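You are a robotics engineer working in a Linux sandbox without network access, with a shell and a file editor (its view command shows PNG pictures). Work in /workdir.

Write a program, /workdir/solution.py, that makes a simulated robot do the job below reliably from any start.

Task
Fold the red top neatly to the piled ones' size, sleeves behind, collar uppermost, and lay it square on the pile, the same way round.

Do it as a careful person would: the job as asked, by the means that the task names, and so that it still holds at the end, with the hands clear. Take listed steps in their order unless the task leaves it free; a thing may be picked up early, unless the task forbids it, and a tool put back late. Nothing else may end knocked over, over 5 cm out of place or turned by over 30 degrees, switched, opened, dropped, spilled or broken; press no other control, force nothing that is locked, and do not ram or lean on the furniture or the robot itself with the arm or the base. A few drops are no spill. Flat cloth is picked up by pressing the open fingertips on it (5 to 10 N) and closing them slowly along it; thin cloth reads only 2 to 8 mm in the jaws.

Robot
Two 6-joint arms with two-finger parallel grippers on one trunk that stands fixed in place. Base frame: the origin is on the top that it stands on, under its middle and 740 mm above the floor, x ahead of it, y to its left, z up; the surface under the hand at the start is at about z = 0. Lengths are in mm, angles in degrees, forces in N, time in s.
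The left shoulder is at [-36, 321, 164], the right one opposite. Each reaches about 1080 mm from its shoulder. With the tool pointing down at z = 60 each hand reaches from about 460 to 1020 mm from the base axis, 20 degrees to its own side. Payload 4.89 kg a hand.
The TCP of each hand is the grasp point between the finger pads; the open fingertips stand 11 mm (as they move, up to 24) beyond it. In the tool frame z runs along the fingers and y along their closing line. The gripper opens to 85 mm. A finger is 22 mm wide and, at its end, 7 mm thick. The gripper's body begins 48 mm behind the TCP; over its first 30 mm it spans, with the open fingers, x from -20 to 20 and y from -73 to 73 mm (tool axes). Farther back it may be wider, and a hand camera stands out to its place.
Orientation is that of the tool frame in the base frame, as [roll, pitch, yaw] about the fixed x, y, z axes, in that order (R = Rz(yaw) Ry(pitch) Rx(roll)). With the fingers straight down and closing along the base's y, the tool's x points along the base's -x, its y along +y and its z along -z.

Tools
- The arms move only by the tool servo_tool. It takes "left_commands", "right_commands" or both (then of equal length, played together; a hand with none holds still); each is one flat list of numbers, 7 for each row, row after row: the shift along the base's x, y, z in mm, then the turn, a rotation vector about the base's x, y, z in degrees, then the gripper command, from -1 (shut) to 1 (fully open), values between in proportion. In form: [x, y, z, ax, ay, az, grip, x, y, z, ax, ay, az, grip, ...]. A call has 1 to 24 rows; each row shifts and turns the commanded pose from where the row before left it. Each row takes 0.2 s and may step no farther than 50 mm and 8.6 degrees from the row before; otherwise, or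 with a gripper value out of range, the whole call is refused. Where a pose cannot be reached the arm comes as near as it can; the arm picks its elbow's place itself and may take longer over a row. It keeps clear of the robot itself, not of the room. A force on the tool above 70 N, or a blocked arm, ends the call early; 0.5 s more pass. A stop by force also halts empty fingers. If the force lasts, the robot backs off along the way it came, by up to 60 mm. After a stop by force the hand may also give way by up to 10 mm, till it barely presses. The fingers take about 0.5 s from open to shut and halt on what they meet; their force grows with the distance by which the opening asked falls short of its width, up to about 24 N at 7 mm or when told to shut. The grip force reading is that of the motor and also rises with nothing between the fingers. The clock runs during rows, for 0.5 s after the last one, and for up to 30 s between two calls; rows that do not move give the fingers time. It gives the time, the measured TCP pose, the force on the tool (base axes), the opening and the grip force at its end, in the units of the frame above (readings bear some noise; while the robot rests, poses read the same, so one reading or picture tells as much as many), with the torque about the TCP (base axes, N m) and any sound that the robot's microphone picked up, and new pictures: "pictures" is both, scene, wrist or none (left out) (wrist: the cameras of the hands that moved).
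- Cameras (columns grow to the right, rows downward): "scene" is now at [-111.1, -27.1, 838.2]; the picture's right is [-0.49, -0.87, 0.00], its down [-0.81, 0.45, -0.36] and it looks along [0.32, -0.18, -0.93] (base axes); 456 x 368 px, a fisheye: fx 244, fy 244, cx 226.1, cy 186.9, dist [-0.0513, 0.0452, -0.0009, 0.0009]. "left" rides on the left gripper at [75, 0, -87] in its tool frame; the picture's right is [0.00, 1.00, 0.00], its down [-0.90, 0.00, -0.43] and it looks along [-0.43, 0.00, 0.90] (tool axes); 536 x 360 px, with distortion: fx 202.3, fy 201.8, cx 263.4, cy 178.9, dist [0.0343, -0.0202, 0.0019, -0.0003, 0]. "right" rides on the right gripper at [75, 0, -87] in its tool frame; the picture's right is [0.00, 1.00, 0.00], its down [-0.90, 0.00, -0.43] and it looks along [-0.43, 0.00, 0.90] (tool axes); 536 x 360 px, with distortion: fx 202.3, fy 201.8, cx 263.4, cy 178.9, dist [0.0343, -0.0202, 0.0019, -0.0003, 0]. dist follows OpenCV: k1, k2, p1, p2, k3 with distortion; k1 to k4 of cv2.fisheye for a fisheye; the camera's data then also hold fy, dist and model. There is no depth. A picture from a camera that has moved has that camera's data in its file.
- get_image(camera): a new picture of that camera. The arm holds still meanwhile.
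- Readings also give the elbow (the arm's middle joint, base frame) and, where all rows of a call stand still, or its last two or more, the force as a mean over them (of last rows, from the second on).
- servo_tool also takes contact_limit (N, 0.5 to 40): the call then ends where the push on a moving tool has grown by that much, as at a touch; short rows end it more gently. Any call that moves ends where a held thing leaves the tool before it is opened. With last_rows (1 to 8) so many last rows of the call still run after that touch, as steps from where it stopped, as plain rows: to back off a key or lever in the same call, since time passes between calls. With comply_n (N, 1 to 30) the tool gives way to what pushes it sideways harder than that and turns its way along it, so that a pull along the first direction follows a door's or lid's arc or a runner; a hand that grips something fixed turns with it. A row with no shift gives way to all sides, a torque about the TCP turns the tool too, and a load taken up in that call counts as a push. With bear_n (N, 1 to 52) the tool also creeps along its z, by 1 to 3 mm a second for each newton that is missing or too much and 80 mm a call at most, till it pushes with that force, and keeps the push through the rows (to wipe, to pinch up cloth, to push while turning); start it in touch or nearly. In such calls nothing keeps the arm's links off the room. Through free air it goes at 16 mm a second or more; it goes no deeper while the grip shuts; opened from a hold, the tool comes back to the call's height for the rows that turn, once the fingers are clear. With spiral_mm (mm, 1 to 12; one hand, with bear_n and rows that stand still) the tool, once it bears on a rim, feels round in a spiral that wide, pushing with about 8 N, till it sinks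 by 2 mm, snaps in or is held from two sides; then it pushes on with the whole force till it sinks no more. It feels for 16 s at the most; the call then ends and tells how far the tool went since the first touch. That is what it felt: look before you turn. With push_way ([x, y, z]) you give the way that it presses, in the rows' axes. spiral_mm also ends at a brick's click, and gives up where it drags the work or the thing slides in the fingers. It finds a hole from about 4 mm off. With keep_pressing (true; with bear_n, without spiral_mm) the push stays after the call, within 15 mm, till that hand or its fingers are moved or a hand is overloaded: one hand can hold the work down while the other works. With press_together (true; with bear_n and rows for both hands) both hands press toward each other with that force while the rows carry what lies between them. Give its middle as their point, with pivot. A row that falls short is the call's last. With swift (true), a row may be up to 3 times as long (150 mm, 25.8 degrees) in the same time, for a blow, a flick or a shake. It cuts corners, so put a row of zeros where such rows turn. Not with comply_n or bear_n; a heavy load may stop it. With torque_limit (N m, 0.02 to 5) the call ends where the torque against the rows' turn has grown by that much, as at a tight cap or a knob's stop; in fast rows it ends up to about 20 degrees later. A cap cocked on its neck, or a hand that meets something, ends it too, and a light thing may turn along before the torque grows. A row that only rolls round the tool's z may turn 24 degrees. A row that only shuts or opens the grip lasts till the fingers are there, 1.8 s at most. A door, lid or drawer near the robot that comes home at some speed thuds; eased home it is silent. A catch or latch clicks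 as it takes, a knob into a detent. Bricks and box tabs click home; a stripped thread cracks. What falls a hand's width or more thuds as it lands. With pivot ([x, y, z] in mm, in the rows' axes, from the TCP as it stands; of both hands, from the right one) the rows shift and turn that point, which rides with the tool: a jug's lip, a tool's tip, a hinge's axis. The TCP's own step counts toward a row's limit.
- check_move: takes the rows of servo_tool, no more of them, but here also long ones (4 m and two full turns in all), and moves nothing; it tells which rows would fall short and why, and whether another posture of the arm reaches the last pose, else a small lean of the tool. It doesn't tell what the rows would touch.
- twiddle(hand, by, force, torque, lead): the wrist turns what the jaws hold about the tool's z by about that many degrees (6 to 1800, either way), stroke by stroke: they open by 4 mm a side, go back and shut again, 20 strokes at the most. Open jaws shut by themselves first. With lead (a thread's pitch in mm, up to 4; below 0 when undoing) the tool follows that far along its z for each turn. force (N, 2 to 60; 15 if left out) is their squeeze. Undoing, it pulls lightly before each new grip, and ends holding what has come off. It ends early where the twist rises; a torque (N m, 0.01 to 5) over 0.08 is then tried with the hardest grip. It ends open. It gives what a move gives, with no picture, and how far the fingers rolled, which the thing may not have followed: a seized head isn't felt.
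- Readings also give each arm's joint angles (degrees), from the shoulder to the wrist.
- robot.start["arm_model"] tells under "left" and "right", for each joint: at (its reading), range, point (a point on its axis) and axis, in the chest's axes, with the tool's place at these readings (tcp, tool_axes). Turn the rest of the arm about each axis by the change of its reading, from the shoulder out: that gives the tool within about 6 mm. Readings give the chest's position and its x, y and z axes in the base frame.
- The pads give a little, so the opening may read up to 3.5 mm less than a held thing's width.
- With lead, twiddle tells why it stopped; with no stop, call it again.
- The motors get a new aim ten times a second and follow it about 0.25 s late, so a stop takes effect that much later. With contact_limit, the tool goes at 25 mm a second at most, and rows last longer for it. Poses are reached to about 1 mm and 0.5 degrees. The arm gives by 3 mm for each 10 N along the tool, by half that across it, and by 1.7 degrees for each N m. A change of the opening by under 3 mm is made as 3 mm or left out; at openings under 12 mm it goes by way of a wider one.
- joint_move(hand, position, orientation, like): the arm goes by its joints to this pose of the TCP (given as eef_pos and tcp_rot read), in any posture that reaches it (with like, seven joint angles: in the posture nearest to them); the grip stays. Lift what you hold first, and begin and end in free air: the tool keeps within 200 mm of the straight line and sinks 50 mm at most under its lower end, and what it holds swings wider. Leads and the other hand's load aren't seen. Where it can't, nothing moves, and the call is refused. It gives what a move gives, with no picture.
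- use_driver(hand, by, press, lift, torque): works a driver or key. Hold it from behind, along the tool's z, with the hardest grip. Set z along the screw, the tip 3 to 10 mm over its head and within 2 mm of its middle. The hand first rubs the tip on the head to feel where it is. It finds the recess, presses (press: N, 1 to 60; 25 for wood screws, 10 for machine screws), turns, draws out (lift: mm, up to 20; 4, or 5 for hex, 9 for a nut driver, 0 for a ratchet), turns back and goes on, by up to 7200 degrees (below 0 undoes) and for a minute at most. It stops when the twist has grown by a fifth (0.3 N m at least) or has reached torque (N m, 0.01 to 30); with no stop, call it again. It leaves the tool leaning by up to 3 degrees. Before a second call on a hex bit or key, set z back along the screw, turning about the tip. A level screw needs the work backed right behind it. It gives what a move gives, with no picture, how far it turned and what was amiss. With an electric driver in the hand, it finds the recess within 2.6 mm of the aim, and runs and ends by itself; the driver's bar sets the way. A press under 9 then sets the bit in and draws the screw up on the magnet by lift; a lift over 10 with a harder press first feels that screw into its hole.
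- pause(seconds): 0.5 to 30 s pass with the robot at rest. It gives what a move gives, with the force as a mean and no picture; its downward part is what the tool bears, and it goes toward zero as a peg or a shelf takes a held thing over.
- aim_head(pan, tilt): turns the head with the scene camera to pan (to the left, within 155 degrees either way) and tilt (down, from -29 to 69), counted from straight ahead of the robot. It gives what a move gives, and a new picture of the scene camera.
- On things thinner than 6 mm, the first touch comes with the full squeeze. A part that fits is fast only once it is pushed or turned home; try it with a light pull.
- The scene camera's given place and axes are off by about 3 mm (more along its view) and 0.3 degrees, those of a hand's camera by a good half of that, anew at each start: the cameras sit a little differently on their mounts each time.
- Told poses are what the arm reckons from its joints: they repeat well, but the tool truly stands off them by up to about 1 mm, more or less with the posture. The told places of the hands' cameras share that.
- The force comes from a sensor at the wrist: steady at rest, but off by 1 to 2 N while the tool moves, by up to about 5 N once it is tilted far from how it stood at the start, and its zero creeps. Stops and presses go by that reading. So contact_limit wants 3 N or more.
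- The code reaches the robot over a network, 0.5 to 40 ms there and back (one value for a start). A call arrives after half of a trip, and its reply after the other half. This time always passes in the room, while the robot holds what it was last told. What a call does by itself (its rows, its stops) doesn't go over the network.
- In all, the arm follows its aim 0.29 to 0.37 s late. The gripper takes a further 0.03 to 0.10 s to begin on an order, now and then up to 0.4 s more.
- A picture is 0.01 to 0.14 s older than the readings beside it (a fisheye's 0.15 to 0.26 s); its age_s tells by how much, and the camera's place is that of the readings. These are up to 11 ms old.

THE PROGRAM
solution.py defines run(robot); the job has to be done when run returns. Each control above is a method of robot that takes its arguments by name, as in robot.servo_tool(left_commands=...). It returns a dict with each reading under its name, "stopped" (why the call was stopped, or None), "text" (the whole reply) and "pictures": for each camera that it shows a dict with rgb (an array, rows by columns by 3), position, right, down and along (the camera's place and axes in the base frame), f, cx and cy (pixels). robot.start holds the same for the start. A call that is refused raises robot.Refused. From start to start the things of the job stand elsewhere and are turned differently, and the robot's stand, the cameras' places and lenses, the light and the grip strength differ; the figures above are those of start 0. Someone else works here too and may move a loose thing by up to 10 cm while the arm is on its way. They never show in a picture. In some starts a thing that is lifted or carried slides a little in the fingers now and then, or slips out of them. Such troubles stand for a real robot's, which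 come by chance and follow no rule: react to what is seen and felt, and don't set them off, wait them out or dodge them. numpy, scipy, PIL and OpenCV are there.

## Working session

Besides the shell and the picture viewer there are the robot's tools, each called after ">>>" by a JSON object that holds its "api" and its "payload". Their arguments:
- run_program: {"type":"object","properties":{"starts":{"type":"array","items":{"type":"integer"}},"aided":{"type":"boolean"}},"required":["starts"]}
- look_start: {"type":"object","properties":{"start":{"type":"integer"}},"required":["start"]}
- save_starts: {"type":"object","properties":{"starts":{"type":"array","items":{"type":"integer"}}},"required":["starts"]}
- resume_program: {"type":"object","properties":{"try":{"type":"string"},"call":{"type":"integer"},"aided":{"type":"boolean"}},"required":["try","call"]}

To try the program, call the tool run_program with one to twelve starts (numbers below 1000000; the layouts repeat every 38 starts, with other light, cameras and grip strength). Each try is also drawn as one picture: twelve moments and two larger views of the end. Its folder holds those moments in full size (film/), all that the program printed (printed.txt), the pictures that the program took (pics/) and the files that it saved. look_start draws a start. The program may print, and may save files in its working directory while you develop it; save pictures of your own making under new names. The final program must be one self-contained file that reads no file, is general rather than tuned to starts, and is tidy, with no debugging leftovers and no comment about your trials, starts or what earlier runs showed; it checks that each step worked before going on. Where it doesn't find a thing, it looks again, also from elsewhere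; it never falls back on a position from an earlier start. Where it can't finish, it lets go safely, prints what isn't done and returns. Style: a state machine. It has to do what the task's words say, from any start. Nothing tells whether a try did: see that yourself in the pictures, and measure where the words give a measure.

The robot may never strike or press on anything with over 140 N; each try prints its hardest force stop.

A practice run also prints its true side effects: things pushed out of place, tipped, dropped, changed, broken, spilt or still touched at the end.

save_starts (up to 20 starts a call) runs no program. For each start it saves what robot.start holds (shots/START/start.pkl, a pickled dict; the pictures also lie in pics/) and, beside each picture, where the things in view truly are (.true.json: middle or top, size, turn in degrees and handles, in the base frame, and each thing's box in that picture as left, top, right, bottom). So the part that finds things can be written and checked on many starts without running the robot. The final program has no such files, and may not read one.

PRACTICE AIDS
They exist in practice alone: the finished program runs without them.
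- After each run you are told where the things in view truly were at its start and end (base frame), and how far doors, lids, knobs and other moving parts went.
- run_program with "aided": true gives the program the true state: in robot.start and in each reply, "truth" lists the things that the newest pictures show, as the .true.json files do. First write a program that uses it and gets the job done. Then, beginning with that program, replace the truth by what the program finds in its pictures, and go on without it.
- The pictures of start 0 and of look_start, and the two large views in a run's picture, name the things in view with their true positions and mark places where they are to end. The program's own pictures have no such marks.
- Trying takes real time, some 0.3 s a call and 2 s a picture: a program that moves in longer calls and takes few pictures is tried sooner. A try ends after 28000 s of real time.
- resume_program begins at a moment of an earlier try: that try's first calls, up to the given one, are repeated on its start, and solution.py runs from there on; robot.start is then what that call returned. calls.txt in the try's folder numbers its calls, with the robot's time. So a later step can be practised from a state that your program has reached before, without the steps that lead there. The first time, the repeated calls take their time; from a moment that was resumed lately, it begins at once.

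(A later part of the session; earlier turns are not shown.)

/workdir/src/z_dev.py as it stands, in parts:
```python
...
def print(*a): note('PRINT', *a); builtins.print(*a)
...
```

>>> {"api": "run_program", "payload": {"starts": [1,2,3,8,10,13,14,16,21,26,29,36], "aided": true}}

```text
start 1: the program ran to its end; ended at 114 s after 53 calls; force stops 0; side effects: none; picture: runs/014_start1/film.png
truly, at the start (base frame, mm): red thermal top middle [305.0, -30.0, 27.0], its own corners (two of the hem, then the upper outer ends) [[400.0, -45.0, 2.0], [171.0, -29.0, 4.0], [259.0, -5.0, 1.0], [321.0, -23.0, 1.0]], the middle of its top edge [242.0, -95.0, 2.0], 16% lying open; folded blue thermal top middle [568.0, -310.0, 39.0], turned 118.0 degrees; folded green thermal top middle [574.0, -319.0, 13.0], turned 115.0 degrees
truly, at the end (base frame, mm): red thermal top middle [281.0, 13.0, 10.0], its own corners (two of the hem, then the upper outer ends) [[198.0, 160.0, 2.0], [177.0, -188.0, 11.0], [309.0, -144.0, 4.0], [310.0, 179.0, 10.0]], the middle of its top edge [355.0, 15.0, 6.0], 44% lying open; folded blue thermal top middle [568.0, -310.0, 39.0], turned 118.0 degrees; folded green thermal top middle [574.0, -319.0, 13.0], turned 115.0 degrees
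take_hem: the cloth slipped out of the fingers
take_heap: there is no room for a move
take_heap: there is no room for a move
take_heap: there is no room for a move
take_heap: there is no room for a move
take_heap: there is no room for a move
take_heap: there is no room for a move
Not done: the top is not folded on the pile.

start 2: the program ran to its end; ended at 130 s after 58 calls; force stops 0; side effects: none; picture: runs/014_start2/film.png
truly, at the start (base frame, mm): red thermal top middle [295.0, 11.0, 27.0], its own corners (two of the hem, then the upper outer ends) [[382.0, -30.0, 2.0], [167.0, 51.0, 4.0], [258.0, 49.0, 1.0], [312.0, 14.0, 1.0]], the middle of its top edge [216.0, -32.0, 2.0], 16% lying open; folded blue thermal top middle [490.0, -193.0, 39.0], turned 113.0 degrees; folded green thermal top middle [495.0, -203.0, 13.0], turned 110.0 degrees
truly, at the end (base frame, mm): red thermal top middle [191.0, -2.0, 12.0], its own corners (two of the hem, then the upper outer ends) [[126.0, 208.0, 27.0], [145.0, -164.0, 10.0], [225.0, -171.0, 1.0], [218.0, 145.0, 2.0]], the middle of its top edge [246.0, -14.0, 6.0], 38% lying open; folded blue thermal top middle [490.0, -193.0, 39.0], turned 113.0 degrees; folded green thermal top middle [495.0, -203.0, 13.0], turned 110.0 degrees
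hand_over: there is no room for a move
take_hem: the cloth slipped out of the fingers
take_heap: there is no room for a move
take_heap: there is no room for a move
take_heap: there is no room for a move
take_heap: there is no room for a move
take_heap: there is no room for a move
Not done: the top is not folded on the pile.

start 3: the program ran to its end; ended at 63 s after 36 calls; force stops 0; side effects: none; picture: runs/014_start3/film.png
truly, at the start (base frame, mm): red thermal top middle [220.0, -11.0, 27.0], its own corners (two of the hem, then the upper outer ends) [[277.0, -89.0, 2.0], [126.0, 83.0, 4.0], [205.0, 39.0, 1.0], [237.0, -17.0, 1.0]], the middle of its top edge [130.0, -13.0, 2.0], 16% lying open; folded blue thermal top middle [461.0, -234.0, 39.0], turned 108.0 degrees; folded green thermal top middle [464.0, -245.0, 13.0], turned 106.0 degrees
truly, at the end (base frame, mm): red thermal top middle [203.0, 7.0, 20.0], its own corners (two of the hem, then the upper outer ends) [[281.0, 121.0, 45.0], [162.0, -187.0, 5.0], [152.0, -123.0, 4.0], [308.0, 128.0, 16.0]], the middle of its top edge [268.0, -13.0, 3.0], 28% lying open; folded blue thermal top middle [461.0, -234.0, 39.0], turned 108.0 degrees; folded green thermal top middle [464.0, -245.0, 13.0], turned 106.0 degrees
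hand_over: there is no room for a move
take_heap: there is no room for a move
take_heap: there is no room for a move
take_heap: there is no room for a move
take_heap: there is no room for a move
take_heap: there is no room for a move
take_heap: there is no room for a move
Not done: the top is not folded on the pile.

start 8: the program ran to its end; ended at 138 s after 59 calls; force stops 0; side effects: none; picture: runs/014_start8/film.png
truly, at the start (base frame, mm): red thermal top middle [323.0, -18.0, 27.0], its own corners (two of the hem, then the upper outer ends) [[405.0, -68.0, 2.0], [199.0, 33.0, 4.0], [290.0, 23.0, 1.0], [340.0, -17.0, 1.0]], the middle of its top edge [240.0, -54.0, 2.0], 16% lying open; folded blue thermal top middle [535.0, -323.0, 39.0], turned 116.0 degrees; folded green thermal top middle [541.0, -332.0, 13.0], turned 113.0 degrees
truly, at the end (base frame, mm): red thermal top middle [261.0, 7.0, 14.0], its own corners (two of the hem, then the upper outer ends) [[216.0, 199.0, 37.0], [183.0, -192.0, 12.0], [311.0, -107.0, 1.0], [266.0, 200.0, 3.0]], the middle of its top edge [295.0, 45.0, 2.0], 46% lying open; folded blue thermal top middle [535.0, -323.0, 39.0], turned 116.0 degrees; folded green thermal top middle [541.0, -332.0, 13.0], turned 113.0 degrees
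take_hem: the hem does not lie as it was put down
hand_over: there is no room for a move
take_hem: the cloth slipped out of the fingers
take_heap: there is no room for a move
take_heap: there is no room for a move
take_heap: there is no room for a move
take_heap: there is no room for a move
Not done: the top is not folded on the pile.

start 10: the program ran to its end; ended at 72 s after 38 calls; force stops 0; side effects: none; picture: runs/014_start10/film.png
truly, at the start (base frame, mm): red thermal top middle [299.0, -50.0, 27.0], its own corners (two of the hem, then the upper outer ends) [[386.0, -93.0, 2.0], [172.0, -9.0, 4.0], [263.0, -13.0, 1.0], [317.0, -48.0, 1.0]], the middle of its top edge [220.0, -93.0, 2.0], 16% lying open; folded blue thermal top middle [569.0, -301.0, 39.0], turned 160.0 degrees; folded green thermal top middle [593.0, -297.0, 13.0], turned 158.0 degrees
truly, at the end (base frame, mm): red thermal top middle [251.0, 3.0, 20.0], its own corners (two of the hem, then the upper outer ends) [[244.0, 119.0, 33.0], [104.0, -203.0, 5.0], [168.0, -31.0, 2.0], [345.0, 154.0, 15.0]], the middle of its top edge [286.0, 65.0, 2.0], 28% lying open; folded blue thermal top middle [569.0, -301.0, 39.0], turned 160.0 degrees; folded green thermal top middle [593.0, -297.0, 13.0], turned 158.0 degrees
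hand_over: there is no room for a move
take_heap: there is no room for a move
take_heap: there is no room for a move
take_heap: there is no room for a move
take_heap: there is no room for a move
take_heap: there is no room for a move
take_heap: there is no room for a move
Not done: the top is not folded on the pile.

start 13: the program ran to its end; ended at 165 s after 61 calls; force stops 0; side effects: none; picture: runs/014_start13/film.png
truly, at the start (base frame, mm): red thermal top middle [254.0, 35.0, 27.0], its own corners (two of the hem, then the upper outer ends) [[309.0, -44.0, 2.0], [162.0, 133.0, 4.0], [240.0, 86.0, 1.0], [270.0, 29.0, 1.0]], the middle of its top edge [164.0, 36.0, 2.0], 16% lying open; folded blue thermal top middle [527.0, -185.0, 39.0], turned 125.0 degrees; folded green thermal top middle [536.0, -193.0, 13.0], turned 123.0 degrees
truly, at the end (base frame, mm): red thermal top middle [225.0, -8.0, 13.0], its own corners (two of the hem, then the upper outer ends) [[167.0, -139.0, 1.0], [121.0, 188.0, 9.0], [260.0, 126.0, 4.0], [251.0, -177.0, 1.0]], the middle of its top edge [294.0, -24.0, 7.0], 38% lying open; star knob middle [-113.0, 113.0, 12.0], turned 135.0 degrees; brush stand middle [-125.0, 297.0, 66.0], turned 139.0 degrees; dust guard middle [-192.0, 175.0, 46.0], turned 135.0 degrees; clamp disc middle [-255.0, 255.0, 6.0], turned 135.0 degrees
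take_hem: the cloth slipped out of the fingers
take_hem: the cloth slipped out of the fingers

start 14: the program ran to its end; ended at 166 s after 72 calls; force stops 0; side effects: none; picture: runs/014_start14/film.png
truly, at the start (base frame, mm): red thermal top middle [182.0, -59.0, 27.0], its own corners (two of the hem, then the upper outer ends) [[235.0, -140.0, 2.0], [94.0, 41.0, 4.0], [170.0, -8.0, 1.0], [199.0, -66.0, 1.0]], the middle of its top edge [92.0, -55.0, 2.0], 16% lying open; folded blue thermal top middle [433.0, -285.0, 39.0], turned 138.0 degrees; folded green thermal top middle [452.0, -285.0, 13.0], turned 135.0 degrees
truly, at the end (base frame, mm): red thermal top middle [275.0, -218.0, 38.0], its own corners (two of the hem, then the upper outer ends) [[249.0, -166.0, 58.0], [462.0, -260.0, 53.0], [299.0, -179.0, 1.0], [223.0, -204.0, 22.0]], the middle of its top edge [308.0, -144.0, 44.0], 20% lying open; folded blue thermal top middle [434.0, -285.0, 39.0], turned 138.0 degrees; folded green thermal top middle [453.0, -284.0, 13.0], turned 136.0 degrees
stretch: the cloth slipped out of the fingers
take_hem: the cloth slipped out of the fingers
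hand_over: there is no room for a move
stretch: the cloth slipped out of the fingers
take_heap: a pinch caught no cloth
take_heap: a pinch caught no cloth

start 16: the program ran to its end; ended at 113 s after 52 calls; force stops 0; side effects: none; picture: runs/014_start16/film.png
truly, at the start (base frame, mm): red thermal top middle [289.0, 29.0, 27.0], its own corners (two of the hem, then the upper outer ends) [[384.0, 13.0, 2.0], [155.0, 32.0, 4.0], [243.0, 55.0, 1.0], [305.0, 36.0, 1.0]], the middle of its top edge [225.0, -35.0, 2.0], 16% lying open; folded blue thermal top middle [482.0, -193.0, 39.0], turned 141.0 degrees; folded green thermal top middle [504.0, -191.0, 13.0], turned 138.0 degrees
truly, at the end (base frame, mm): red thermal top middle [208.0, 4.0, 12.0], its own corners (two of the hem, then the upper outer ends) [[130.0, 218.0, 20.0], [127.0, -140.0, 2.0], [210.0, -171.0, 1.0], [222.0, 145.0, 1.0]], the middle of its top edge [249.0, -15.0, 2.0], 47% lying open; folded blue thermal top middle [481.0, -170.0, 39.0], turned 157.0 degrees; folded green thermal top middle [531.0, -200.0, 13.0], turned 146.0 degrees
take_hem: the cloth slipped out of the fingers
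take_heap: there is no room for a move
take_heap: there is no room for a move
take_heap: there is no room for a move
take_heap: there is no room for a move
take_heap: there is no room for a move
take_heap: there is no room for a move
Not done: the top is not folded on the pile.

start 21: the program ran to its end; ended at 166 s after 61 calls; force stops 0; side effects: thermal top is still touched; picture: runs/014_start21/film.png
truly, at the start (base frame, mm): red thermal top middle [193.0, -160.0, 27.0], its own corners (two of the hem, then the upper outer ends) [[141.0, -79.0, 2.0], [282.0, -260.0, 4.0], [205.0, -211.0, 1.0], [177.0, -153.0, 1.0]], the middle of its top edge [283.0, -164.0, 2.0], 16% lying open; dust guard middle [412.0, -560.0, 46.0], turned -90.0 degrees; star knob middle [400.0, -460.0, 12.0], turned -90.0 degrees; clamp disc middle [400.0, -660.0, 6.0], turned -90.0 degrees; brush stand middle [260.0, -590.0, 66.0], turned -90.0 degrees; leaflet middle [688.0, -750.0, 133.0], turned -90.0 degrees; folded blue thermal top middle [251.0, 195.0, 39.0], turned -82.0 degrees
truly, at the end (base frame, mm): red thermal top middle [410.0, -9.0, 13.0], its own corners (two of the hem, then the upper outer ends) [[348.0, -177.0, 18.0], [373.0, 190.0, 9.0], [440.0, 128.0, 1.0], [388.0, -174.0, 1.0]], the middle of its top edge [407.0, -23.0, 2.0], 44% lying open; folded blue thermal top middle [251.0, 195.0, 39.0], turned -82.0 degrees; folded green thermal top middle [233.0, 209.0, 13.0], turned -85.0 degrees
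stretch: the cloth slipped out of the fingers
take_hem: the cloth slipped out of the fingers
take_hem: the cloth slipped out of the fingers

start 26: the program ran to its end; ended at 77 s after 43 calls; force stops 0; side effects: none; picture: runs/014_start26/film.png
truly, at the start (base frame, mm): red thermal top middle [297.0, 8.0, 27.0], its own corners (two of the hem, then the upper outer ends) [[392.0, -8.0, 2.0], [163.0, 12.0, 4.0], [251.0, 34.0, 1.0], [313.0, 16.0, 1.0]], the middle of its top edge [233.0, -55.0, 2.0], 16% lying open; folded blue thermal top middle [509.0, -155.0, 39.0], turned 113.0 degrees; folded green thermal top middle [514.0, -165.0, 13.0], turned 111.0 degrees
truly, at the end (base frame, mm): red thermal top middle [260.0, 19.0, 19.0], its own corners (two of the hem, then the upper outer ends) [[326.0, 180.0, 28.0], [179.0, -193.0, 7.0], [214.0, -41.0, 1.0], [340.0, 167.0, 1.0]], the middle of its top edge [290.0, 92.0, 1.0], 31% lying open; folded blue thermal top middle [509.0, -155.0, 39.0], turned 113.0 degrees
hand_over: there is no room for a move
take_heap: there is no room for a move
take_heap: there is no room for a move
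take_heap: there is no room for a move
take_heap: there is no room for a move
take_heap: there is no room for a move
take_heap: there is no room for a move
Not done: the top is not folded on the pile.

start 29: the program ran to its end; ended at 165 s after 64 calls; force stops 0; side effects: thermal pile was pushed out of place; thermal top is still touched; picture: runs/014_start29/film.png
truly, at the start (base frame, mm): red thermal top middle [265.0, -121.0, 27.0], its own corners (two of the hem, then the upper outer ends) [[351.0, -166.0, 2.0], [139.0, -77.0, 4.0], [230.0, -83.0, 1.0], [283.0, -119.0, 1.0]], the middle of its top edge [185.0, -162.0, 2.0], 16% lying open; folded blue thermal top middle [488.0, -341.0, 39.0], turned 135.0 degrees; folded green thermal top middle [503.0, -345.0, 13.0], turned 132.0 degrees
truly, at the end (base frame, mm): red thermal top middle [509.0, -80.0, 420.0], its own corners (two of the hem, then the upper outer ends) [[273.0, 329.0, 469.0], [688.0, -332.0, 370.0], [597.0, -248.0, 421.0], [421.0, 42.0, 400.0]], the middle of its top edge [505.0, -108.0, 369.0], 17% lying open
take_hem: the cloth slipped out of the fingers
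take_hem: the cloth slipped out of the fingers

start 36: the program ran to its end; ended at 166 s after 67 calls; force stops 1, the hardest at 70 N; side effects: none; picture: runs/014_start36/film.png
truly, at the start (base frame, mm): red thermal top middle [218.0, -89.0, 27.0], its own corners (two of the hem, then the upper outer ends) [[285.0, -158.0, 2.0], [112.0, -7.0, 4.0], [197.0, -41.0, 1.0], [236.0, -93.0, 1.0]], the middle of its top edge [129.0, -102.0, 2.0], 16% lying open; folded blue thermal top middle [491.0, -358.0, 39.0], turned 162.0 degrees; folded green thermal top middle [514.0, -356.0, 13.0], turned 160.0 degrees
truly, at the end (base frame, mm): red thermal top middle [376.0, -169.0, 26.0], its own corners (two of the hem, then the upper outer ends) [[572.0, -146.0, 8.0], [329.0, -234.0, 8.0], [370.0, -197.0, 36.0], [324.0, -168.0, 1.0]], the middle of its top edge [337.0, -207.0, 25.0], 18% lying open; folded green thermal top middle [516.0, -357.0, 13.0], turned 159.0 degrees; folded blue thermal top middle [492.0, -364.0, 39.0], turned 161.0 degrees
take_hem: the cloth slipped out of the fingers
take_hem: a move was stopped: stopped in row 3 (right hand): the force on the tool passed its limit at 70 N (the readings are from after the stop); the commanded pose is now the measured one
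stretch: the cloth slipped out of the fingers
```

```bash
cd /workdir; grep -v "^      T" runs/014_start1/log.txt | cut -c1-190 | head -90
```

```text
STATE survey
#1 servo3 t=1.6 r=2 [450. 470. 340.] w85.2 f[ 0. -0.  0.] [ 450. -470.  340.] w85.2 f[ 1.  0. -0.]
#2 aim_h0 t=2.7 r=6 [450. 470. 340.] w85.2 f[ 0. -1. -0.] [ 450. -470.  340.] w85.2 f[1. 0. 0.]
spindle [-73. 273.] {'left': 24.637594773888253, 'right': 150.0}
STATE clear_shoulder
#3 servo3 t=5.4 r=10 [348. 765. 340.] w85.2 f[0. 0. 0.] [ 451. -469.  340.] w85.2 f[ 0.  1. -0.]
  plan 238 -8 -7.6 wrist/upper right 13 15 [-83. 275. 155.] [39. -7.] [ 76.  28.  88. 113. 130. -95.]
#4 servo11 t=8.7 r=15 [348. 765. 340.] w85.2 f[ 0. -0. -0.] [-70. 272. 178.] w45.3 f[ 2.  1. -0.]
#5 servo4 t=10.8 r=26 [349. 764. 340.] w85.2 f[ 0. -0.  0.] [-69. 270.  56.] w11.1 f[-5. -8.  7.]
#6 servo3 t=12.1 r=28 [349. 764. 340.] w85.2 f[ 0. -1.  0.] [-85. 251.  56.] w11.1 f[11.  9. -0.]
#7 servo4 t=13.6 r=30 [349. 764. 340.] w85.2 f[ 1. -1.  0.] [-90. 248. 180.] w33.9 f[ 2.  1. -1.]
#8 servo10 t=16.8 r=39 [450. 469. 341.] w85.2 f[-0.  0. -0.] [ 450. -471.  353.] w33.9 f[-0. -0.  0.]
spindle [-87. 255.] {'left': 24.198135802544073, 'right': 150.0}
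STATE choose_places
#9 servo2 t=18.6 r=47 [450. 470. 340.] w85.2 f[ 0. -0.  0.] [ 561. -305.  222.] w85.2 f[0. 0. 0.]
   seam 4.3 22.5 -12 46
   seam 3.4 22.5 12 58
   seam 37.8 25.5 6 46
   seam 8.0 36.0 9 58
pile Pile(frame=Frame(origin=([ 569., -315.]), heading=(205.4732468905121)), length=(191.93325236833488), width=(183.167721248359), height=50.0) 29.8
side 1
STATE take_heap
#10 servo2 t=20.3 r=55 [450. 470. 340.] w85.2 f[0. 0. 0.] [ 450. -470.  340.] w85.2 f[-1. -0. -0.]
#11 servo6 t=23.5 r=109 [450. 470. 340.] w85.2 f[0. 0. 0.] [193. -26.  65.] w60.3 f[-0. -0.  1.]
#12 servo4 t=25.6 r=220 [450. 470. 340.] w85.2 f[0. 0. 0.] [195. -24.  30.] w10.5 f[ 0.  2. 12.]
STATE hand_over
place trail right [260. 200.] -60 6
#13 servo24 t=31.4 r=562 [450. 470. 340.] w85.2 f[0. 0. 0.] [ 453. -132.  408.] w9.6 f[ 0.  1. -1.]
#14 servo1 t=33.3 r=629 [450. 470. 340.] w85.2 f[ 0. -0.  0.] [ 472. -166.  375.] w9.6 f[ 1.  0. -1.]
tip [ 94. -34.] 39.4 hang 617.8
#15 servo5 t=36.0 r=710 [319.  93.  64.] w64.8 f[ 4. -1.  0.] [ 472. -166.  375.] w9.6 f[ 0.  1. -1.]
#16 servo4 t=38.2 r=798 [325.  93.  23.] w4.5 f[ 3. -2.  4.] [ 472. -166.  375.] w9.6 f[ 0.  1. -1.]
STATE stretch
place hem [420. -20.] 180.0 1
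#17 servo10 t=41.4 r=976 [461. 314. 496.] w3.9 f[ 0. -5. -1.] [ 460. -352.  494.] w9.6 f[ 0.  5. -0.]
#18 servo16 t=43.0 r=1014 [460. 327. 497.] w3.9 f[ 0. -6. -1.] [ 460. -366.  494.] w9.6 f[-0.  7. -1.] stopped in row 4 (right hand): the force on the tool changed by as much as was asked; t
ASTRAY left 115 [460. 440. 470.] [4. 6.]
ASTRAY right 114 [ 460. -480.  470.] [0. 0.]
taut True 690.3
STATE hand_over
place trail left [440. -20.] 120 4
#19 servo1 t=44.0 r=1030 [461. 327. 498.] w3.9 f[ 0. -6. -1.] [ 460. -366.  495.] w9.6 f[-0.  7. -1.]
#20 servo3 t=45.4 r=1055 [441. 280. 496.] w3.9 f[ 1. -0. -1.] [ 413. -130.  494.] w9.6 f[-0.  0. -1.]
#21 servo1 t=46.9 r=1083 [441. 279. 496.] w3.9 f[ 1. -0. -1.] [ 413. -129.  488.] w60.0 f[-0.  0.  0.]
#22 servo5 t=49.5 r=1110 [441. 280. 496.] w3.9 f[ 1.  0. -1.] [ 452. -471.  348.] w60.0 f[ 0.  0. -0.]
#23 servo22 t=54.7 r=1168 [235. 347. 373.] w3.9 f[ 1. -0. -0.] [ 452. -471.  348.] w60.0 f[-0.  0. -1.]
tip [-173.    8.] -7.8 hang 883.1
#24 servo7 t=57.1 r=1192 [235. 348. 373.] w3.9 f[ 0. -0. -0.] [ 504. -155.   63.] w63.3 f[-0.  0.  0.]
#25 servo4 t=59.2 r=1213 [235. 348. 373.] w3.9 f[ 1. -0. -1.] [ 505. -156.   24.] w5.7 f[0. 0. 0.]
STATE stretch
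#26 servo8 t=61.6 r=1248 [463. 367. 492.] w3.9 f[-0. -1.  0.] [ 461. -405.  493.] w5.7 f[-0.  2. -0.]
#27 servo10 t=64.5 r=1288 [463. 411. 492.] w3.9 f[ 0. -4. -0.] [ 462. -450.  493.] w5.7 f[ 0.  4. -1.] stopped in row 8 (left hand): the force on the tool changed by as much as was asked; th
ASTRAY left 29 [460. 440. 470.] [0. 0.]
ASTRAY right 30 [ 460. -480.  470.] [0. 0.]
taut True 861.5
#28 servo16 t=68.4 r=1346 [212. 166.  67.] w3.9 f[1. 0. 0.] [ 220. -199.   64.] w5.7 f[ 1.  0. -1.]
#29 servo4 t=69.9 r=1361 [213. 165. 156.] w55.2 f[ 1. -0. -1.] [ 219. -194.  164.] w55.5 f[0. 0. 0.]
STATE take_hem
place lane [140. 220.] -45.0 2
#30 servo5 t=73.7 r=1369 [450. 471. 351.] w55.2 f[ 1. -0.  0.] [389. -22. 314.] w85.2 f[-1.  0.  0.]
hem (([408.,  22.]), 180, 273, (0.9))
#31 servo5 t=76.4 r=1372 [396. 143.  70.] w43.2 f[ 1. -0. -0.] [397. -94.  69.] w42.0 f[-1.  0.  0.]
#32 servo4 t=78.5 r=1389 [397. 142.  27.] w3.6 f[-0. -0.  3.] [398. -94.  26.] w3.6 f[-1.  1.  3.]
#33 servo24 t=84.8 r=1405 [455.  81. 359.] w0.0 f[ 2. -0. -0.] [292. -90. 358.] w0.0 f[ 0. -1.  0.]
#34 servo11 t=87.7 r=1412 [242. 290.  49.] w0.0 f[ 1. -1. -0.] [ 78. 122.  49.] w0.0 f[-0.  1.  0.]
PRINT take_hem: the cloth slipped out of the fingers
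STATE recover
#35 servo1 t=89.2 r=1423 [241. 290.  50.] w50.1 f[ 1. -0. -0.] [ 76. 122.  50.] w50.1 f[0. 0. 0.]
STATE take_heap
#36 servo8 t=91.7 r=1436 [449. 472. 351.] w50.1 f[ 0.  0. -0.] [ 449. -471.  352.] w50.1 f[ 0. -1. -1.]
#37 servo1 t=93.6 r=1439 [449. 472. 351.] w50.1 f[0. 0. 0.] [ 449. -470.  352.] w50.1 f[-0.  0. -1.]
  plan 208 -27 -26.7 room right 9 10 [ 254. -239.   47.] [5. 9.] [ 20. -16. 147. 122.  84. -38.]
PRINT take_heap: there is no room for a move
STATE recover
#38 servo1 t=94.8 r=1440 [449. 472. 351.] w50.1 f[ 0.  0. -0.] [ 449. -470.  352.] w50.1 f[-0.  0. -1.]
STATE take_heap
#39 servo1 t=95.6 r=1443 [449. 472. 351.] w50.1 f[-0. -0.  0.] [ 449. -470.  352.] w50.1 f[-0.  0. -1.]
#40 servo1 t=97.3 r=1445 [449. 472. 351.] w50.1 f[ 0. -0.  0.] [ 449. -470.  352.] w50.1 f[-0.  0. -1.]
  plan 211 -27 -27.4 room right 9 10 [ 254. -239.   47.] [5. 9.] [ 20. -17. 147. 123.  83. -41.]
PRINT take_heap: there is no room for a move
STATE recover
#41 servo1 t=98.5 r=1446 [449. 472. 351.] w50.1 f[ 0. -0.  0.] [ 449. -470.  352.] w50.1 f[-0.  0. -1.]
STATE take_heap
#42 servo1 t=99.3 r=1449 [449. 472. 351.] w50.1 f[ 0. -0. -0.] [ 449. -470.  352.] w50.1 f[-0.  0. -1.]
#43 servo1 t=101.1 r=1452 [449. 472. 351.] w50.1 f[ 0.  0. -0.] [ 449. -470.  352.] w50.1 f[-0.  0. -1.]
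  plan 211 -27 -27.4 room right 9 10 [ 254. -239.   47.] [5. 9.] [ 20. -17. 147. 123.  83. -41.]
PRINT take_heap: there is no room for a move
STATE recover
#44 servo1 t=102.3 r=1453 [449. 472. 351.] w50.1 f[ 0. -0. -0.] [ 449. -470.  352.] w50.1 f[-0.  0. -1.]
STATE take_heap
```

View /workdir/runs/014_start1/film.png

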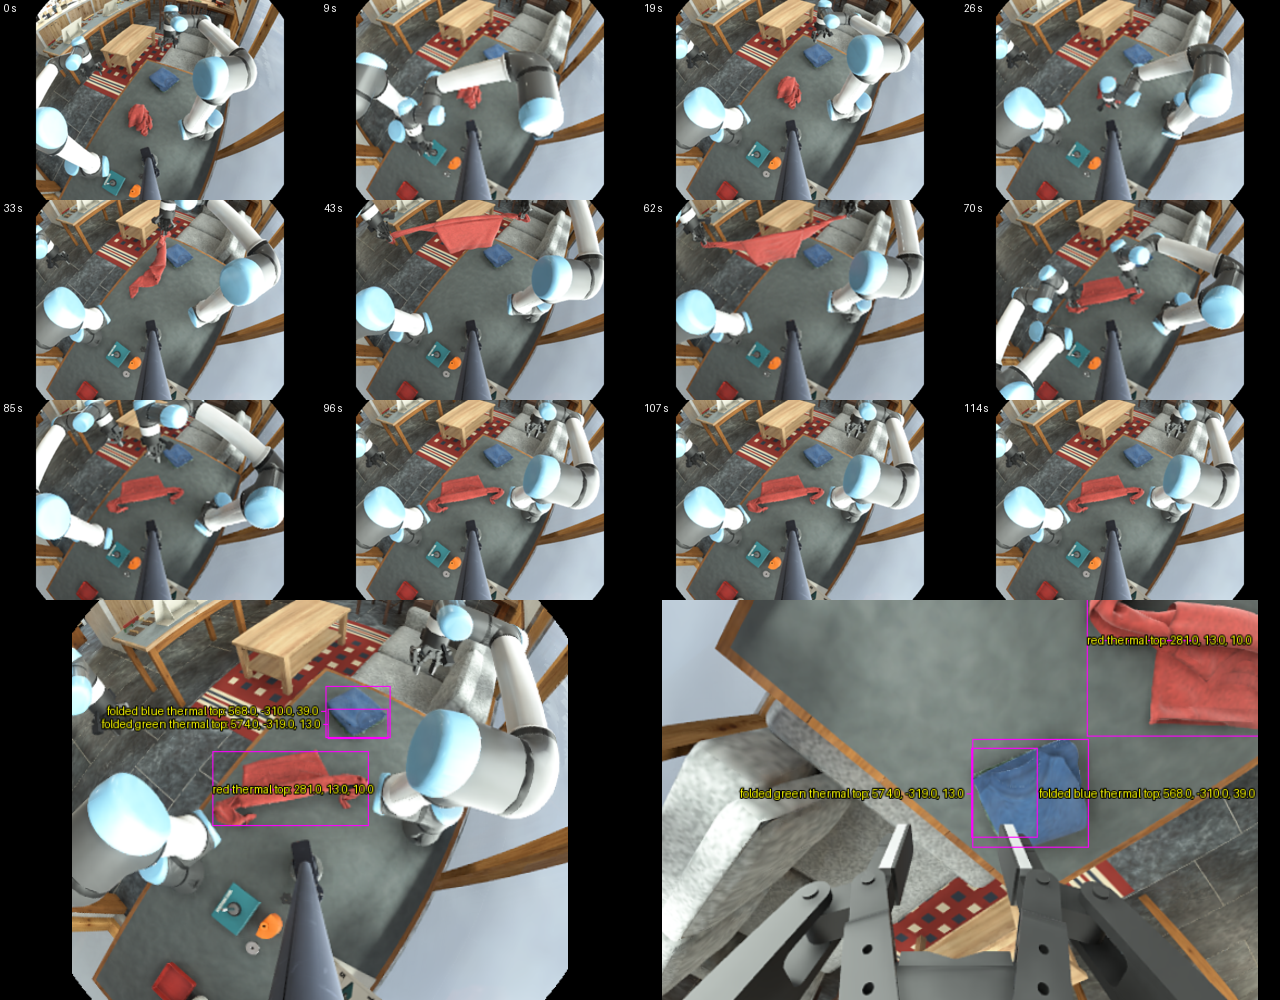

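```bash
cd /workdir && grep -n "def pinch" -A22 dev/src_013/b_arms.py; grep -n "def take_hem" -A32 dev/src_013/d_job.py; grep -v "^      T" runs/013_start26/log.txt | cut -c1-170 | tail -22; sed -n 32,34p runs/014_start1/calls.txt | cut -c1-900
```

```text
179:    def pinch(self, grips):
180-        """Set the open fingertips on the cloth at the planned grips and shut them."""
181-        idle = {hand: self.rest(hand) for hand in HANDS if hand not in grips and hand not in self.holding}
182-        self.travel({**idle, **{hand: way.raised(45) for hand, way in grips.items()}})
183-        grips = {hand: replace(way, yaw=self.here[hand].yaw, speed=48, rows=1) for hand, way in grips.items()}
184-        self.run({hand: [way.raised(10), way, way, replace(way, width=0)] for hand, way in grips.items()})
185-        self.holding |= {hand for hand in grips if self.opening(hand) >= HOLDS}
186-        if not self.holding >= set(grips):
187-            raise Setback('a pinch caught no cloth')
188-
189-    def release(self, hands, width=24.0, height=70.0, pictures=None):
190-        """Open a little and draw the fingers out upward."""
191-        self.holding -= set(hands)
192-        opened = {hand: replace(self.here[hand], width=width, speed=48) for hand in hands}
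193-        self.carry({hand: [way.raised(0.5), way.raised(0.5), way.raised(30, rows=0), way.raised(height, lean=ANY)]
194-                    for hand, way in opened.items()}, pictures)
195-
196-    def look(self, camera):
197-        if camera not in self.pictures:
198-            self.pictures = {**self.pictures, **self.robot.get_image(camera=camera)['pictures']}
199-        return self.pictures[camera]
200-
201-    def aim_head(self, pan, tilt):
218:    def take_hem(self):
219-        arms = self.arms
220-        sheet = self.close_view(self.hem, (-90, 150), (-200, 200), 400)
221-        found = find_hem(sheet, sheet.red())
222-        note('hem', found)  #D
223-        snap('hem', sheet, found and [found[0].place(0, c * found[1] / 2) for c in (-1, 1)])  #D
224-        if found is None or found[2] > 14:
225-            raise Setback('the hem does not lie open')
226-        hem, width, _ = found
227-        half = width / 2 - HEM_GRIP
228-        grips = abreast(hem, 12, natural_side(hem) * half, 0.5, lean=LEVEL, width=45)
229-        hang = self.side * half
230-        ahead = paired(grips, [(hem, 60, natural_side(hem) * half, 250, 0, 70), (self.lane, 480, hang, 600, 0, 70),
231-                               (self.lane, 480, hang - 30, 600, 175, 70), (self.lane, 0, hang - 30, 25, 175, 70)])
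232-        plan = arms.plan({hand: [grips[hand], *ahead[hand]] for hand in HANDS}, (0, 180))
233-        note('  ahead', round(plan.cost), round(plan.gap))  #D
234-        arms.pinch({hand: ways[0] for hand, ways in plan.ways.items()})
235-        arms.carry(paired(arms.here, [(hem, 60, natural_side(hem) * half, 250, 0, 70),
236-                                      (self.lane, 480, hang, 600, 0, 80)]), 'both')
237-        return self.check_face
238-
239-    def check_face(self):
240-        arms, lane = self.arms, self.lane
241-        half = self.side * length(arms.here[LEFT].point - arms.here[RIGHT].point) / 2
242-        arms.carry(paired(arms.here, [(lane, 485, half, 430, 0, 60), (lane, 370, half, 370, 0, 40),
243-                                      (lane, 270, half, 290, 0, 40)]), 'both')
244-        for name in (*HANDS, 'scene'):  #D
245-            snap('face_' + name, Sheet(arms, name, lane, (200, 650), (-250, 250), 1.5, 3))  #D
246-        if VARIANT % 3 == 2:  #D
247-            arms.carry(paired(arms.here, [(lane, 0, half, 25, 0, 40)]))  #D
248-            arms.release(HANDS)  #D
249-            return self.inspect  #D
250-        return self.lay_strip
#23 servo13 t=49.4 r=628 [371. 453. 506.] w4.8 f[-1. -3. -0.] [ 377. -446.  505.] w6.4 f[0. 2. 0.]
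taut None 900.0
#24 servo8 t=51.7 r=655 [234. 438. 240.] w4.8 f[-1. -2. -0.] [ 234. -438.  240.] w6.4 f[0. 1. 1.]
#25 servo11 t=54.8 r=693 [146. 170.  64.] w4.8 f[-1.  0.  0.] [ 148. -160.   65.] w5.9 f[ 0. -2.  2.]
#26 servo4 t=56.3 r=707 [145. 170. 157.] w54.9 f[-1. -0. -1.] [ 145. -160.  161.] w55.2 f[ 1. -1.  1.]
STATE take_hem
#27 servo5 t=58.1 r=715 [449. 470. 350.] w54.9 f[-1. -0.  0.] [290.   0. 311.] w85.1 f[ 0. -0. -0.]
hem (Frame(origin=([330.,   3.]), heading=181.0796778727864), (279.1367436338741), (0.3295326888637872))
  ahead 15 19
#28 servo14 t=62.3 r=719 [315. 123.  68.] w45.6 f[-1. -0.  0.] [ 320. -114.   68.] w45.1 f[ 1. -0.  0.]
#29 servo4 t=64.5 r=733 [316. 123.  26.] w3.1 f[-2. -0.  6.] [ 320. -113.   27.] w2.8 f[-0. -0.  4.]
#30 servo10 t=67.3 r=769 [520. -22. 624.] w3.1 f[-0.  0.  0.] [ 344. -178.  624.] w2.8 f[-1.  0. -2.]
STATE check_face
#31 servo10 t=70.0 r=793 [400. 141. 315.] w3.1 f[-0. -0.  0.] [224. -11. 314.] w2.8 f[-0.  0.  0.]
  plan 2211 -99 9.4 room right 1 6 [177.  36. 237.] [ 41. -46.] [ 26. -10. 125.  89. 148. 154.]
#32 servo24 t=72.3 r=813 [360. 193. 250.] w3.1 f[-1. -0.  0.] [183.  30. 248.] w2.8 f[-1.  1. -0.] right hand out of reach, approached as far as the arm can: row 7 (row 7
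ASTRAY left 280 Way(point=([234., 352.,  25.]), yaw=(37.49999999999996), lean=([ 15., -13.]), width=0.0, speed=40, rows=0, standoff=0.0)
ASTRAY right 304 Way(point=([ 46., 208.,  25.]), yaw=(-142.5), lean=([-19.,   6.]), width=0.0, speed=40, rows=0, standoff=0.0)
  plan 706 -28 -28.4 room right 3 5 [172.  43. 258.] [ 28. -33.] [ 35. -14. 120. 101. 133. 175.]
#33 servo5 t=74.0 r=827 [360. 193. 320.] w24.1 f[-1.  0. -0.] [188.  33. 328.] w23.5 f[-1.  0.  0.]
STATE inspect
#34 servo9 t=76.7 r=832 [450. 470. 354.] w24.1 f[-0. -1.  0.] [288.  27. 311.] w85.1 f[-0. -0.  0.]
32 78.5 s servo_tool
33 84.8 s servo_tool
34 87.7 s servo_tool
```

```bash
cd /workdir && for s in 2 8 13 14 16 21 29 36; do echo == $s; grep -v "^      T" runs/014_start$s/log.txt | grep -A4 "^hem" | cut -c1-150; done
```

```text
== 2
hem (([284.,  -2.]), 180, 257, (3.7))
#39 servo5 t=92.2 r=1568 [274. 108.  69.] w43.3 f[0. 0. 0.] [ 274. -107.   70.] w42.2 f[0. 0. 0.]
#40 servo4 t=94.4 r=1582 [275. 108.  27.] w3.4 f[-0. -0.  4.] [ 274. -106.   28.] w3.0 f[-1.  0.  4.]
#41 servo24 t=99.9 r=1595 [224. 104. 372.] w0.0 f[1. 0. 0.] [412.  -7. 373.] w0.0 f[0. 1. 0.]
#42 servo12 t=103.0 r=1600 [  63. -174.   44.] w0.0 f[-1. -1. -1.] [ 254. -293.   48.] w0.0 f[-0.  1.  0.]
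== 8
hem (([217., 109.]), -3, 272, (5.4))
PRINT take_hem: the hem does not lie as it was put down
STATE recover
#22 servo1 t=55.6 r=1067 [450. 470. 350.] w54.8 f[ 0. -1. -0.] [390. -20. 314.] w85.2 f[-0. -0.  0.]
STATE take_heap
--
hem (([395.,  43.]), 184, 271, (1.2))
#43 servo5 t=108.0 r=1547 [377. 161.  70.] w42.8 f[0. 0. 1.] [393. -71.  69.] w42.4 f[0. 1. 0.]
#44 servo4 t=110.2 r=1561 [378. 161.  27.] w3.6 f[-1. -1.  3.] [393. -70.  26.] w4.0 f[-0.  0.  1.]
#45 servo24 t=115.8 r=1574 [435.  99. 359.] w0.0 f[ 0. -0. -0.] [273. -69. 358.] w0.0 f[-1. -0.  0.]
#46 servo11 t=118.7 r=1579 [225. 313.  49.] w0.0 f[ 0.  0. -0.] [ 58. 140.  46.] w0.0 f[-0. -0.  0.]
== 13
hem (([347.,   6.]), 178, 273, (0.9))
#31 servo5 t=83.3 r=1427 [341. 121.  67.] w43.7 f[1. 0. 0.] [ 335. -106.   69.] w41.5 f[0. 0. 0.]
#32 servo4 t=85.5 r=1444 [341. 120.  26.] w2.4 f[1. 0. 6.] [ 335. -105.   28.] w2.4 f[ 0. -1.  4.]
#33 servo24 t=91.0 r=1459 [414. 111. 357.] w0.0 f[1. 0. 0.] [253. -50. 359.] w0.0 f[ 0. -0.  1.]
#34 servo11 t=93.9 r=1464 [203. 317.  45.] w0.0 f[-1. -0. -1.] [ 42. 158.  47.] w0.0 f[ 0.  0. -1.]
--
hem (([327., -32.]), 174, 270, (1.4))
#58 servo6 t=154.5 r=1900 [329.  86.  70.] w42.5 f[1. 0. 0.] [ 305. -143.   69.] w42.0 f[ 1. -0.  0.]
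#59 servo4 t=156.7 r=1918 [329.  86.  27.] w2.9 f[-0. -0.  3.] [ 305. -142.   26.] w2.4 f[-0.  0.  3.]
#60 servo24 t=162.2 r=1933 [411. 112. 358.] w0.0 f[ 0. -1. -0.] [253. -49. 359.] w0.0 f[ 1. -1.  0.]
#61 servo11 t=165.1 r=1937 [200. 320.  48.] w0.0 f[ 0. -0. -1.] [ 40. 156.  46.] w0.0 f[ 0.  0. -0.]
== 14
hem (([309., -31.]), 180, 269, (1.0))
#27 servo5 t=67.5 r=1403 [300.  84.  68.] w43.2 f[0. 0. 0.] [ 298. -144.   68.] w42.5 f[-0.  1.  1.]
#28 servo4 t=69.5 r=1420 [300.  82.  27.] w2.7 f[ 0. -0.  3.] [ 299. -143.   27.] w2.7 f[-2. -0.  8.]
#29 servo24 t=74.9 r=1435 [250.  72. 358.] w0.0 f[ 0. -0. -1.] [414. -94. 358.] w0.0 f[-0.  0. -0.]
#30 servo11 t=77.8 r=1440 [  46. -139.   47.] w0.0 f[ 0. -0.  0.] [ 204. -307.   48.] w0.0 f[ 0.  0. -0.]
== 16
hem (([355.,  -8.]), 180, 273, (0.7))
#30 servo5 t=74.1 r=1297 [344. 110.  69.] w42.9 f[-1. -0.  1.] [ 345. -120.   69.] w42.3 f[-0.  0.  0.]
#31 servo4 t=76.3 r=1315 [345. 110.  27.] w2.3 f[-0. -0.  3.] [ 345. -119.   27.] w3.2 f[-1. -1.  4.]
#32 servo24 t=81.8 r=1329 [392. 134. 335.] w0.0 f[ 0. -0.  0.] [231. -29. 337.] w0.0 f[-0. -1. -1.]
#33 servo10 t=84.5 r=1334 [203. 318.  46.] w0.0 f[1. 2. 2.] [ 41. 158.  47.] w0.0 f[ 0. -1. -1.]
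== 21
hem (([561., -22.]), 169, 262, (2.0))
#28 servo6 t=78.5 r=1366 [572.  87.  68.] w42.5 f[-0.  0. -1.] [ 530. -128.   67.] w42.1 f[ 0. -0.  0.]
#29 servo4 t=80.7 r=1383 [572.  87.  27.] w2.5 f[-1.  0.  2.] [ 530. -127.   26.] w3.2 f[-1. -0.  6.]
#30 servo24 t=87.1 r=1400 [472.  -9. 306.] w0.0 f[-0.  0. -1.] [ 474. -231.  305.] w0.0 f[-0. -0.  0.]
#31 servo9 t=89.6 r=1404 [719.  -9.  48.] w0.0 f[ 0. -0. -1.] [ 720. -231.   46.] w0.0 f[-0. -0.  0.]
--
hem (([550., -49.]), 170, 273, (0.5))
#54 servo6 t=146.2 r=1863 [559.  69.  68.] w42.1 f[ 0. -1. -0.] [ 521. -161.   67.] w42.1 f[-0.  0.  1.]
#55 servo4 t=148.3 r=1877 [559.  68.  26.] w2.9 f[-0.  0.  4.] [ 521. -160.   27.] w2.5 f[-1. -0.  7.]
#56 servo24 t=154.8 r=1889 [500.  -2. 276.] w0.0 f[-0.  0. -1.] [ 500. -237.  276.] w0.0 f[-0. -0.  0.]
#57 servo8 t=157.1 r=1893 [720.  -2.  46.] w0.0 f[-0.  0. -1.] [ 720. -237.   46.] w0.0 f[-0.  0.  1.]
== 29
hem (([ 418., -100.]), 209, 276, (0.6))
#16 servo5 t=41.3 r=956 [353.  -2.  68.] w43.1 f[0. 0. 0.] [ 465. -209.   69.] w42.5 f[-0. -1.  0.]
#17 servo4 t=43.3 r=982 [353.  -3.  26.] w3.5 f[-1. -0.  5.] [ 465. -208.   27.] w3.3 f[-1. -1.  5.]
#18 servo24 t=49.7 r=1002 [449.  -9. 371.] w0.0 f[-0.  0. -0.] [ 266. -152.  373.] w0.0 f[ 0. -1. -0.]
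#19 servo12 t=52.7 r=1007 [249. 255.  47.] w0.0 f[-0. -0.  0.] [ 63. 113.  48.] w0.0 f[ 1. -1. -1.]
--
hem (([420., -80.]), 213, 221, (12.4))
#42 servo5 t=111.3 r=1563 [362.  -9.  67.] w43.1 f[-0. -0.  0.] [ 462. -160.   67.] w42.0 f[-0. -1.  0.]
#43 servo4 t=113.4 r=1580 [362. -10.  26.] w2.9 f[ 0. -1.  3.] [ 462. -160.   26.] w2.4 f[-2. -1.  8.]
#44 servo24 t=118.9 r=1592 [445. -48. 388.] w0.0 f[-0.  0.  0.] [ 307. -159.  388.] w0.0 f[ 0. -1.  0.]
#45 servo13 t=122.1 r=1597 [225. 238.  47.] w0.0 f[ 0. -0.  0.] [ 87. 127.  46.] w0.0 f[ 1. -0. -1.]
== 36
hem (([ 415., -118.]), 211, 264, (2.2))
#25 servo6 t=60.1 r=1228 [348. -27.  68.] w42.5 f[-0. -1.  0.] [ 461. -218.   70.] w42.1 f[ 1. -1.  0.]
#26 servo4 t=62.2 r=1247 [349. -28.  26.] w5.9 f[-1. -1.  7.] [ 461. -218.   28.] w4.7 f[ 0. -0.  4.]
#27 servo24 t=67.7 r=1263 [462. -36. 387.] w0.0 f[-0. -0.  0.] [ 290. -175.  389.] w0.0 f[1. 1. 1.]
#28 servo13 t=71.8 r=1269 [244. 253.  48.] w0.0 f[ 0. -1.  0.] [ 69. 113.  48.] w0.0 f[0. 1. 2.]
--
hem (([ 447., -122.]), 208, 260, (2.2))
#51 servo5 t=131.4 r=1721 [386. -28.  68.] w43.3 f[0. 0. 0.] [ 489. -222.   69.] w42.5 f[1. 0. 1.]
#52 servo4 t=132.4 r=1725 [387. -29.  42.] w43.3 f[0. 0. 0.] [ 490. -222.   46.] w45.6 f[1. 1. 4.] stops so far: 1, the hardest at 70 N stopped in row
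ASTRAY left 18 [387. -30.   0.] [ 0. -0.]
ASTRAY right 21 [ 490. -223.    0.] [-2.  4.]
```

```bash
cd /workdir && cat > dev/lg.py <<'E'
import sys,re,glob
run=sys.argv[1]; pat=sys.argv[2]; before=int(sys.argv[3]) if len(sys.argv)>3 else 0; lim=int(sys.argv[4]) if len(sys.argv)>4 else 99
for d in sorted(glob.glob(f'/workdir/runs/{run}_start*'),key=lambda d:int(d.split('start')[1])):
    L=[l.rstrip() for l in open(d+'/log.txt') if not l.startswith('      T')]; out=[]; n=0
    for i,l in enumerate(L):
        if re.search(pat,l) and n<lim:
            n+=1; out+= [j for j in range(max(i-before,0),i+1) if j not in out]
    if out:
        ls=[re.sub(r' +',' ',re.sub(r'(\d)\.([ \]])',r'\1\2',re.sub(r' r=\d+','',L[j])))[:200] for j in out]
        print(d.split('start')[1]+':',(' | ' if not before else '\n   ').join(ls))
E
python3 dev/lg.py 014 '^spindle'; python3 dev/lg.py 014 '^(tip|taut|place)'; python3 dev/lg.py 014 'PRINT.*no room' 1 2
```

```text
1: spindle [-73 273] {'left': 24.637594773888253, 'right': 150.0} | spindle [-87 255] {'left': 24.198135802544073, 'right': 150.0}
2: spindle [-101 305] {'left': 36.962330683560495, 'right': 150.0} | spindle [-123 290] {'left': 150.0, 'right': 150.0}
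3: spindle [-176 304] {'left': 150.0, 'right': 150.0}
8: spindle [-69 269] {'left': 23.00741852008469, 'right': 150.0} | spindle [-84 250] {'left': 22.76656420577018, 'right': 150.0}
10: spindle [-107 235] {'left': 150.0, 'right': 150.0}
13: spindle [-103 313] {'left': 39.21744466049761, 'right': 150.0} | spindle [-123 307] {'left': 40.84616377481559, 'right': 150.0}
14: spindle [-137 277] {'left': 150.0, 'right': 150.0}
16: spindle [-101 303] {'left': 36.493791107554905, 'right': 150.0} | spindle [-121 288] {'left': 36.32908938512458, 'right': 150.0}
21: spindle None {'left': 150.0, 'right': 150.0}
26: spindle [-105 305] {'left': 37.62468127338508, 'right': 150.0} | spindle [-124 291] {'left': 150.0, 'right': 150.0}
29: spindle [-104 230] {'left': 150.0, 'right': 150.0}
36: spindle [-103 231] {'left': 150.0, 'right': 150.0}
1: place trail right [260 200] -60 6 | tip [ 94 -34] 39.4 hang 617.8 | place hem [420 -20] 180.0 1 | taut True 690.3 | place trail left [440 -20] 120 4 | tip [-173 8] -7.8 hang 883.1 | taut True 861.5 | place lane [140 220] -45.0 2
2: place trail right [180 140] -75 3 | tip [43 62] -7.7 hang 672.1 | place hem [340 20] 180.0 4 | taut True 783.3 | place trail left [ 140 -120] 60 2 | tip [-80 -76] 34.9 hang 795.7 | tip [-38 104] -22.4 hang 759.7 | taut True 855.9 | place lane [ 140 -260] 60.0 5
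3: place trail right [200 120] -75 2 | tip [139 -4] 28.6 hang 571.0 | place trail left [ 120 -160] 60 2 | tip [-44 8] 16.9 hang 754.1
8: place trail right [260 200] -60 8 | tip [49 29] -2.5 hang 662.1 | place hem [420 -20] 180.0 1 | taut True 873.4 | place lane [120 240] -45.0 3 | tip [ 73 -43] 24.3 hang 639.7 | tip [-77 38] -8.5 hang 788.5 | taut True 833.9
10: place trail right [320 -60] -90 2 | tip [ 91 -61] -46.3 hang 624.6 | place hem [420 -40] 210.0 0 | taut True 736.5 | place trail left [ 120 -160] 60 2 | tip [-59 -67] -13.9 hang 773.7
13: place trail right [280 180] -75 3 | tip [37 17] 27.8 hang 673.4 | place hem [380 20] 180.0 1 | taut True 763.7 | place trail left [200 60] 90 2 | tip [-134 -19] -7.8 hang 844.3 | taut True 912.9 | place lane [100 260] -45.0 3 | tip [ 61 -67] -8.8 hang 655.2 | taut True 747.3 | tip [-140 -49] -0.5 hang 852.1 | taut True 853.1
14: place trail right [120 180] -60 3 | tip [ 37 -55] 2.3 hang 676.9 | place hem [340 0] 180.0 1 | place trail left [ 120 -160] 60 2 | tip [-59 44] -30.1 hang 771.0 | taut True 827.4 | place lane [ 100 -240] 45.0 5 | tip [ 28 -40] 2.9 hang 684.0 | taut True 750.0 | tip [-62 -94] 28.7 hang 781.1 | tip [-35 113] -35.2 hang 758.8
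16: place trail right [200 240] -60 4 | tip [64 20] -15.6 hang 646.6 | place hem [360 20] 180.0 2 | taut True 725.1 | place trail left [340 -20] 105 2 | tip [-155 38] -31.0 hang 866.3 | taut True 865.7 | place lane [100 260] -45.0 4
21: place trail right [460 100] -105 3 | tip [-35 -19] 5.6 hang 745.4 | place hem [580 -20] 170.0 0 | place trail left [ 200 -200] 60 3 | tip [-194 -10] -11.8 hang 904.1 | taut True 915.8 | place lane [ 740 -120] -180.0 0 | tip [121 86] -20.7 hang 601.1 | taut True 675.0 | tip [-59 -97] 24.9 hang 778.7 | taut True 825.1
26: place trail right [180 140] -75 3 | tip [25 17] -3.2 hang 685.4 | place hem [340 0] 180.0 3 | taut True 774.6 | place trail left [ 140 -120] 60 2 | tip [-110 -79] -9.3 hang 825.9
29: place trail right [120 160] -60 3 | tip [22 14] -5.3 hang 688.2 | place hem [440 -40] 210.0 0 | taut True 843.4 | place lane [140 200] -52.5 4 | tip [37 -7] 11.7 hang 673.1 | taut True 738.2 | place trail left [ 120 -160] 60 2 | tip [-68 -40] 18.5 hang 779.6 | taut True 841.1 | tip [ 73 -22] -11.2 hang 637.7 | taut True 719.9 | tip [ -50 -166] 56.2 hang 788.5 | taut True 796.4
36: place trail right [320 -60] -90 2 | tip [37 14] -5.9 hang 673.3 | place hem [440 -40] 210.0 0 | taut True 736.8 | place trail left [ 120 -160] 60 2 | tip [-59 -97] 36.7 hang 778.7 | taut True 819.4 | place lane [140 200] -52.5 4 | tip [109 14] 38.6 hang 601.3 | taut True 749.7 | tip [-65 -46] -29.0 hang 777.2 | taut True 815.3 | tip [ 64 -22] 10.0 hang 646.7
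1:  plan 208 -27 -26.7 room right 9 10 [ 254 -239 47] [5 9] [ 20 -16 147 122 84 -38]
   PRINT take_heap: there is no room for a move
    plan 211 -27 -27.4 room right 9 10 [ 254 -239 47] [5 9] [ 20 -17 147 123 83 -41]
   PRINT take_heap: there is no room for a move
2:  plan 209 -26 -26.3 room right 10 11 [ 173 -202 46] [-2 20] [ 47 -13 145 118 75 -47]
   PRINT hand_over: there is no room for a move
    plan 238 -32 -32.3 fingers/shoulder right 11 13 [173 240 115] [ 38 -39] [ 49 26 111 144 144 99]
   PRINT take_heap: there is no room for a move
3:  plan 239 -34 -33.9 room right 10 11 [ 101 -174 46] [ 2 10] [ 53 -20 148 120 86 156]
   PRINT hand_over: there is no room for a move
    plan 253 -37 -37.1 room right 11 12 [ 66 -146 47] [9 3] [ 53 -20 148 120 96 33]
   PRINT take_heap: there is no room for a move
8:  plan 162 -14 -14.2 room left 8 9 [273 95 46] [ 64 -12] [ 26 33 100 68 104 7]
   PRINT hand_over: there is no room for a move
    plan 234 -33 -32.7 room right 9 10 [ 238 -258 47] [ 7 13] [ 20 -17 147 118 80 -39]
   PRINT take_heap: there is no room for a move
10:  plan 216 -28 -28.4 room right 10 11 [ 155 -223 46] [10 11] [ 32 -23 149 112 86 166]
   PRINT hand_over: there is no room for a move
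    plan 206 -26 -26.3 room right 10 11 [ 158 -223 47] [ 3 15] [ 39 -22 149 115 81 -38]
   PRINT take_heap: there is no room for a move
14:  plan 165 -17 -17.0 room right 10 11 [ 185 -240 46] [ 7 13] [ 29 -22 149 115 82 -34]
   PRINT hand_over: there is no room for a move
16:  plan 229 -31 -30.6 fingers/shoulder right 11 13 [182 245 115] [ 34 -20] [ 54 27 95 117 129 83]
   PRINT take_heap: there is no room for a move
    plan 232 -31 -31.0 fingers/shoulder right 11 13 [181 245 115] [ 41 -20] [ 52 29 92 109 134 73]
   PRINT take_heap: there is no room for a move
26:  plan 187 -21 -21.1 room right 10 11 [ 160 -230 46] [16 19] [ 34 -13 143 106 83 -15]
   PRINT hand_over: there is no room for a move
    plan 191 -22 -22.1 room right 10 11 [ 158 -228 47] [ 7 24] [ 42 -13 143 109 77 -29]
   PRINT take_heap: there is no room for a move
```

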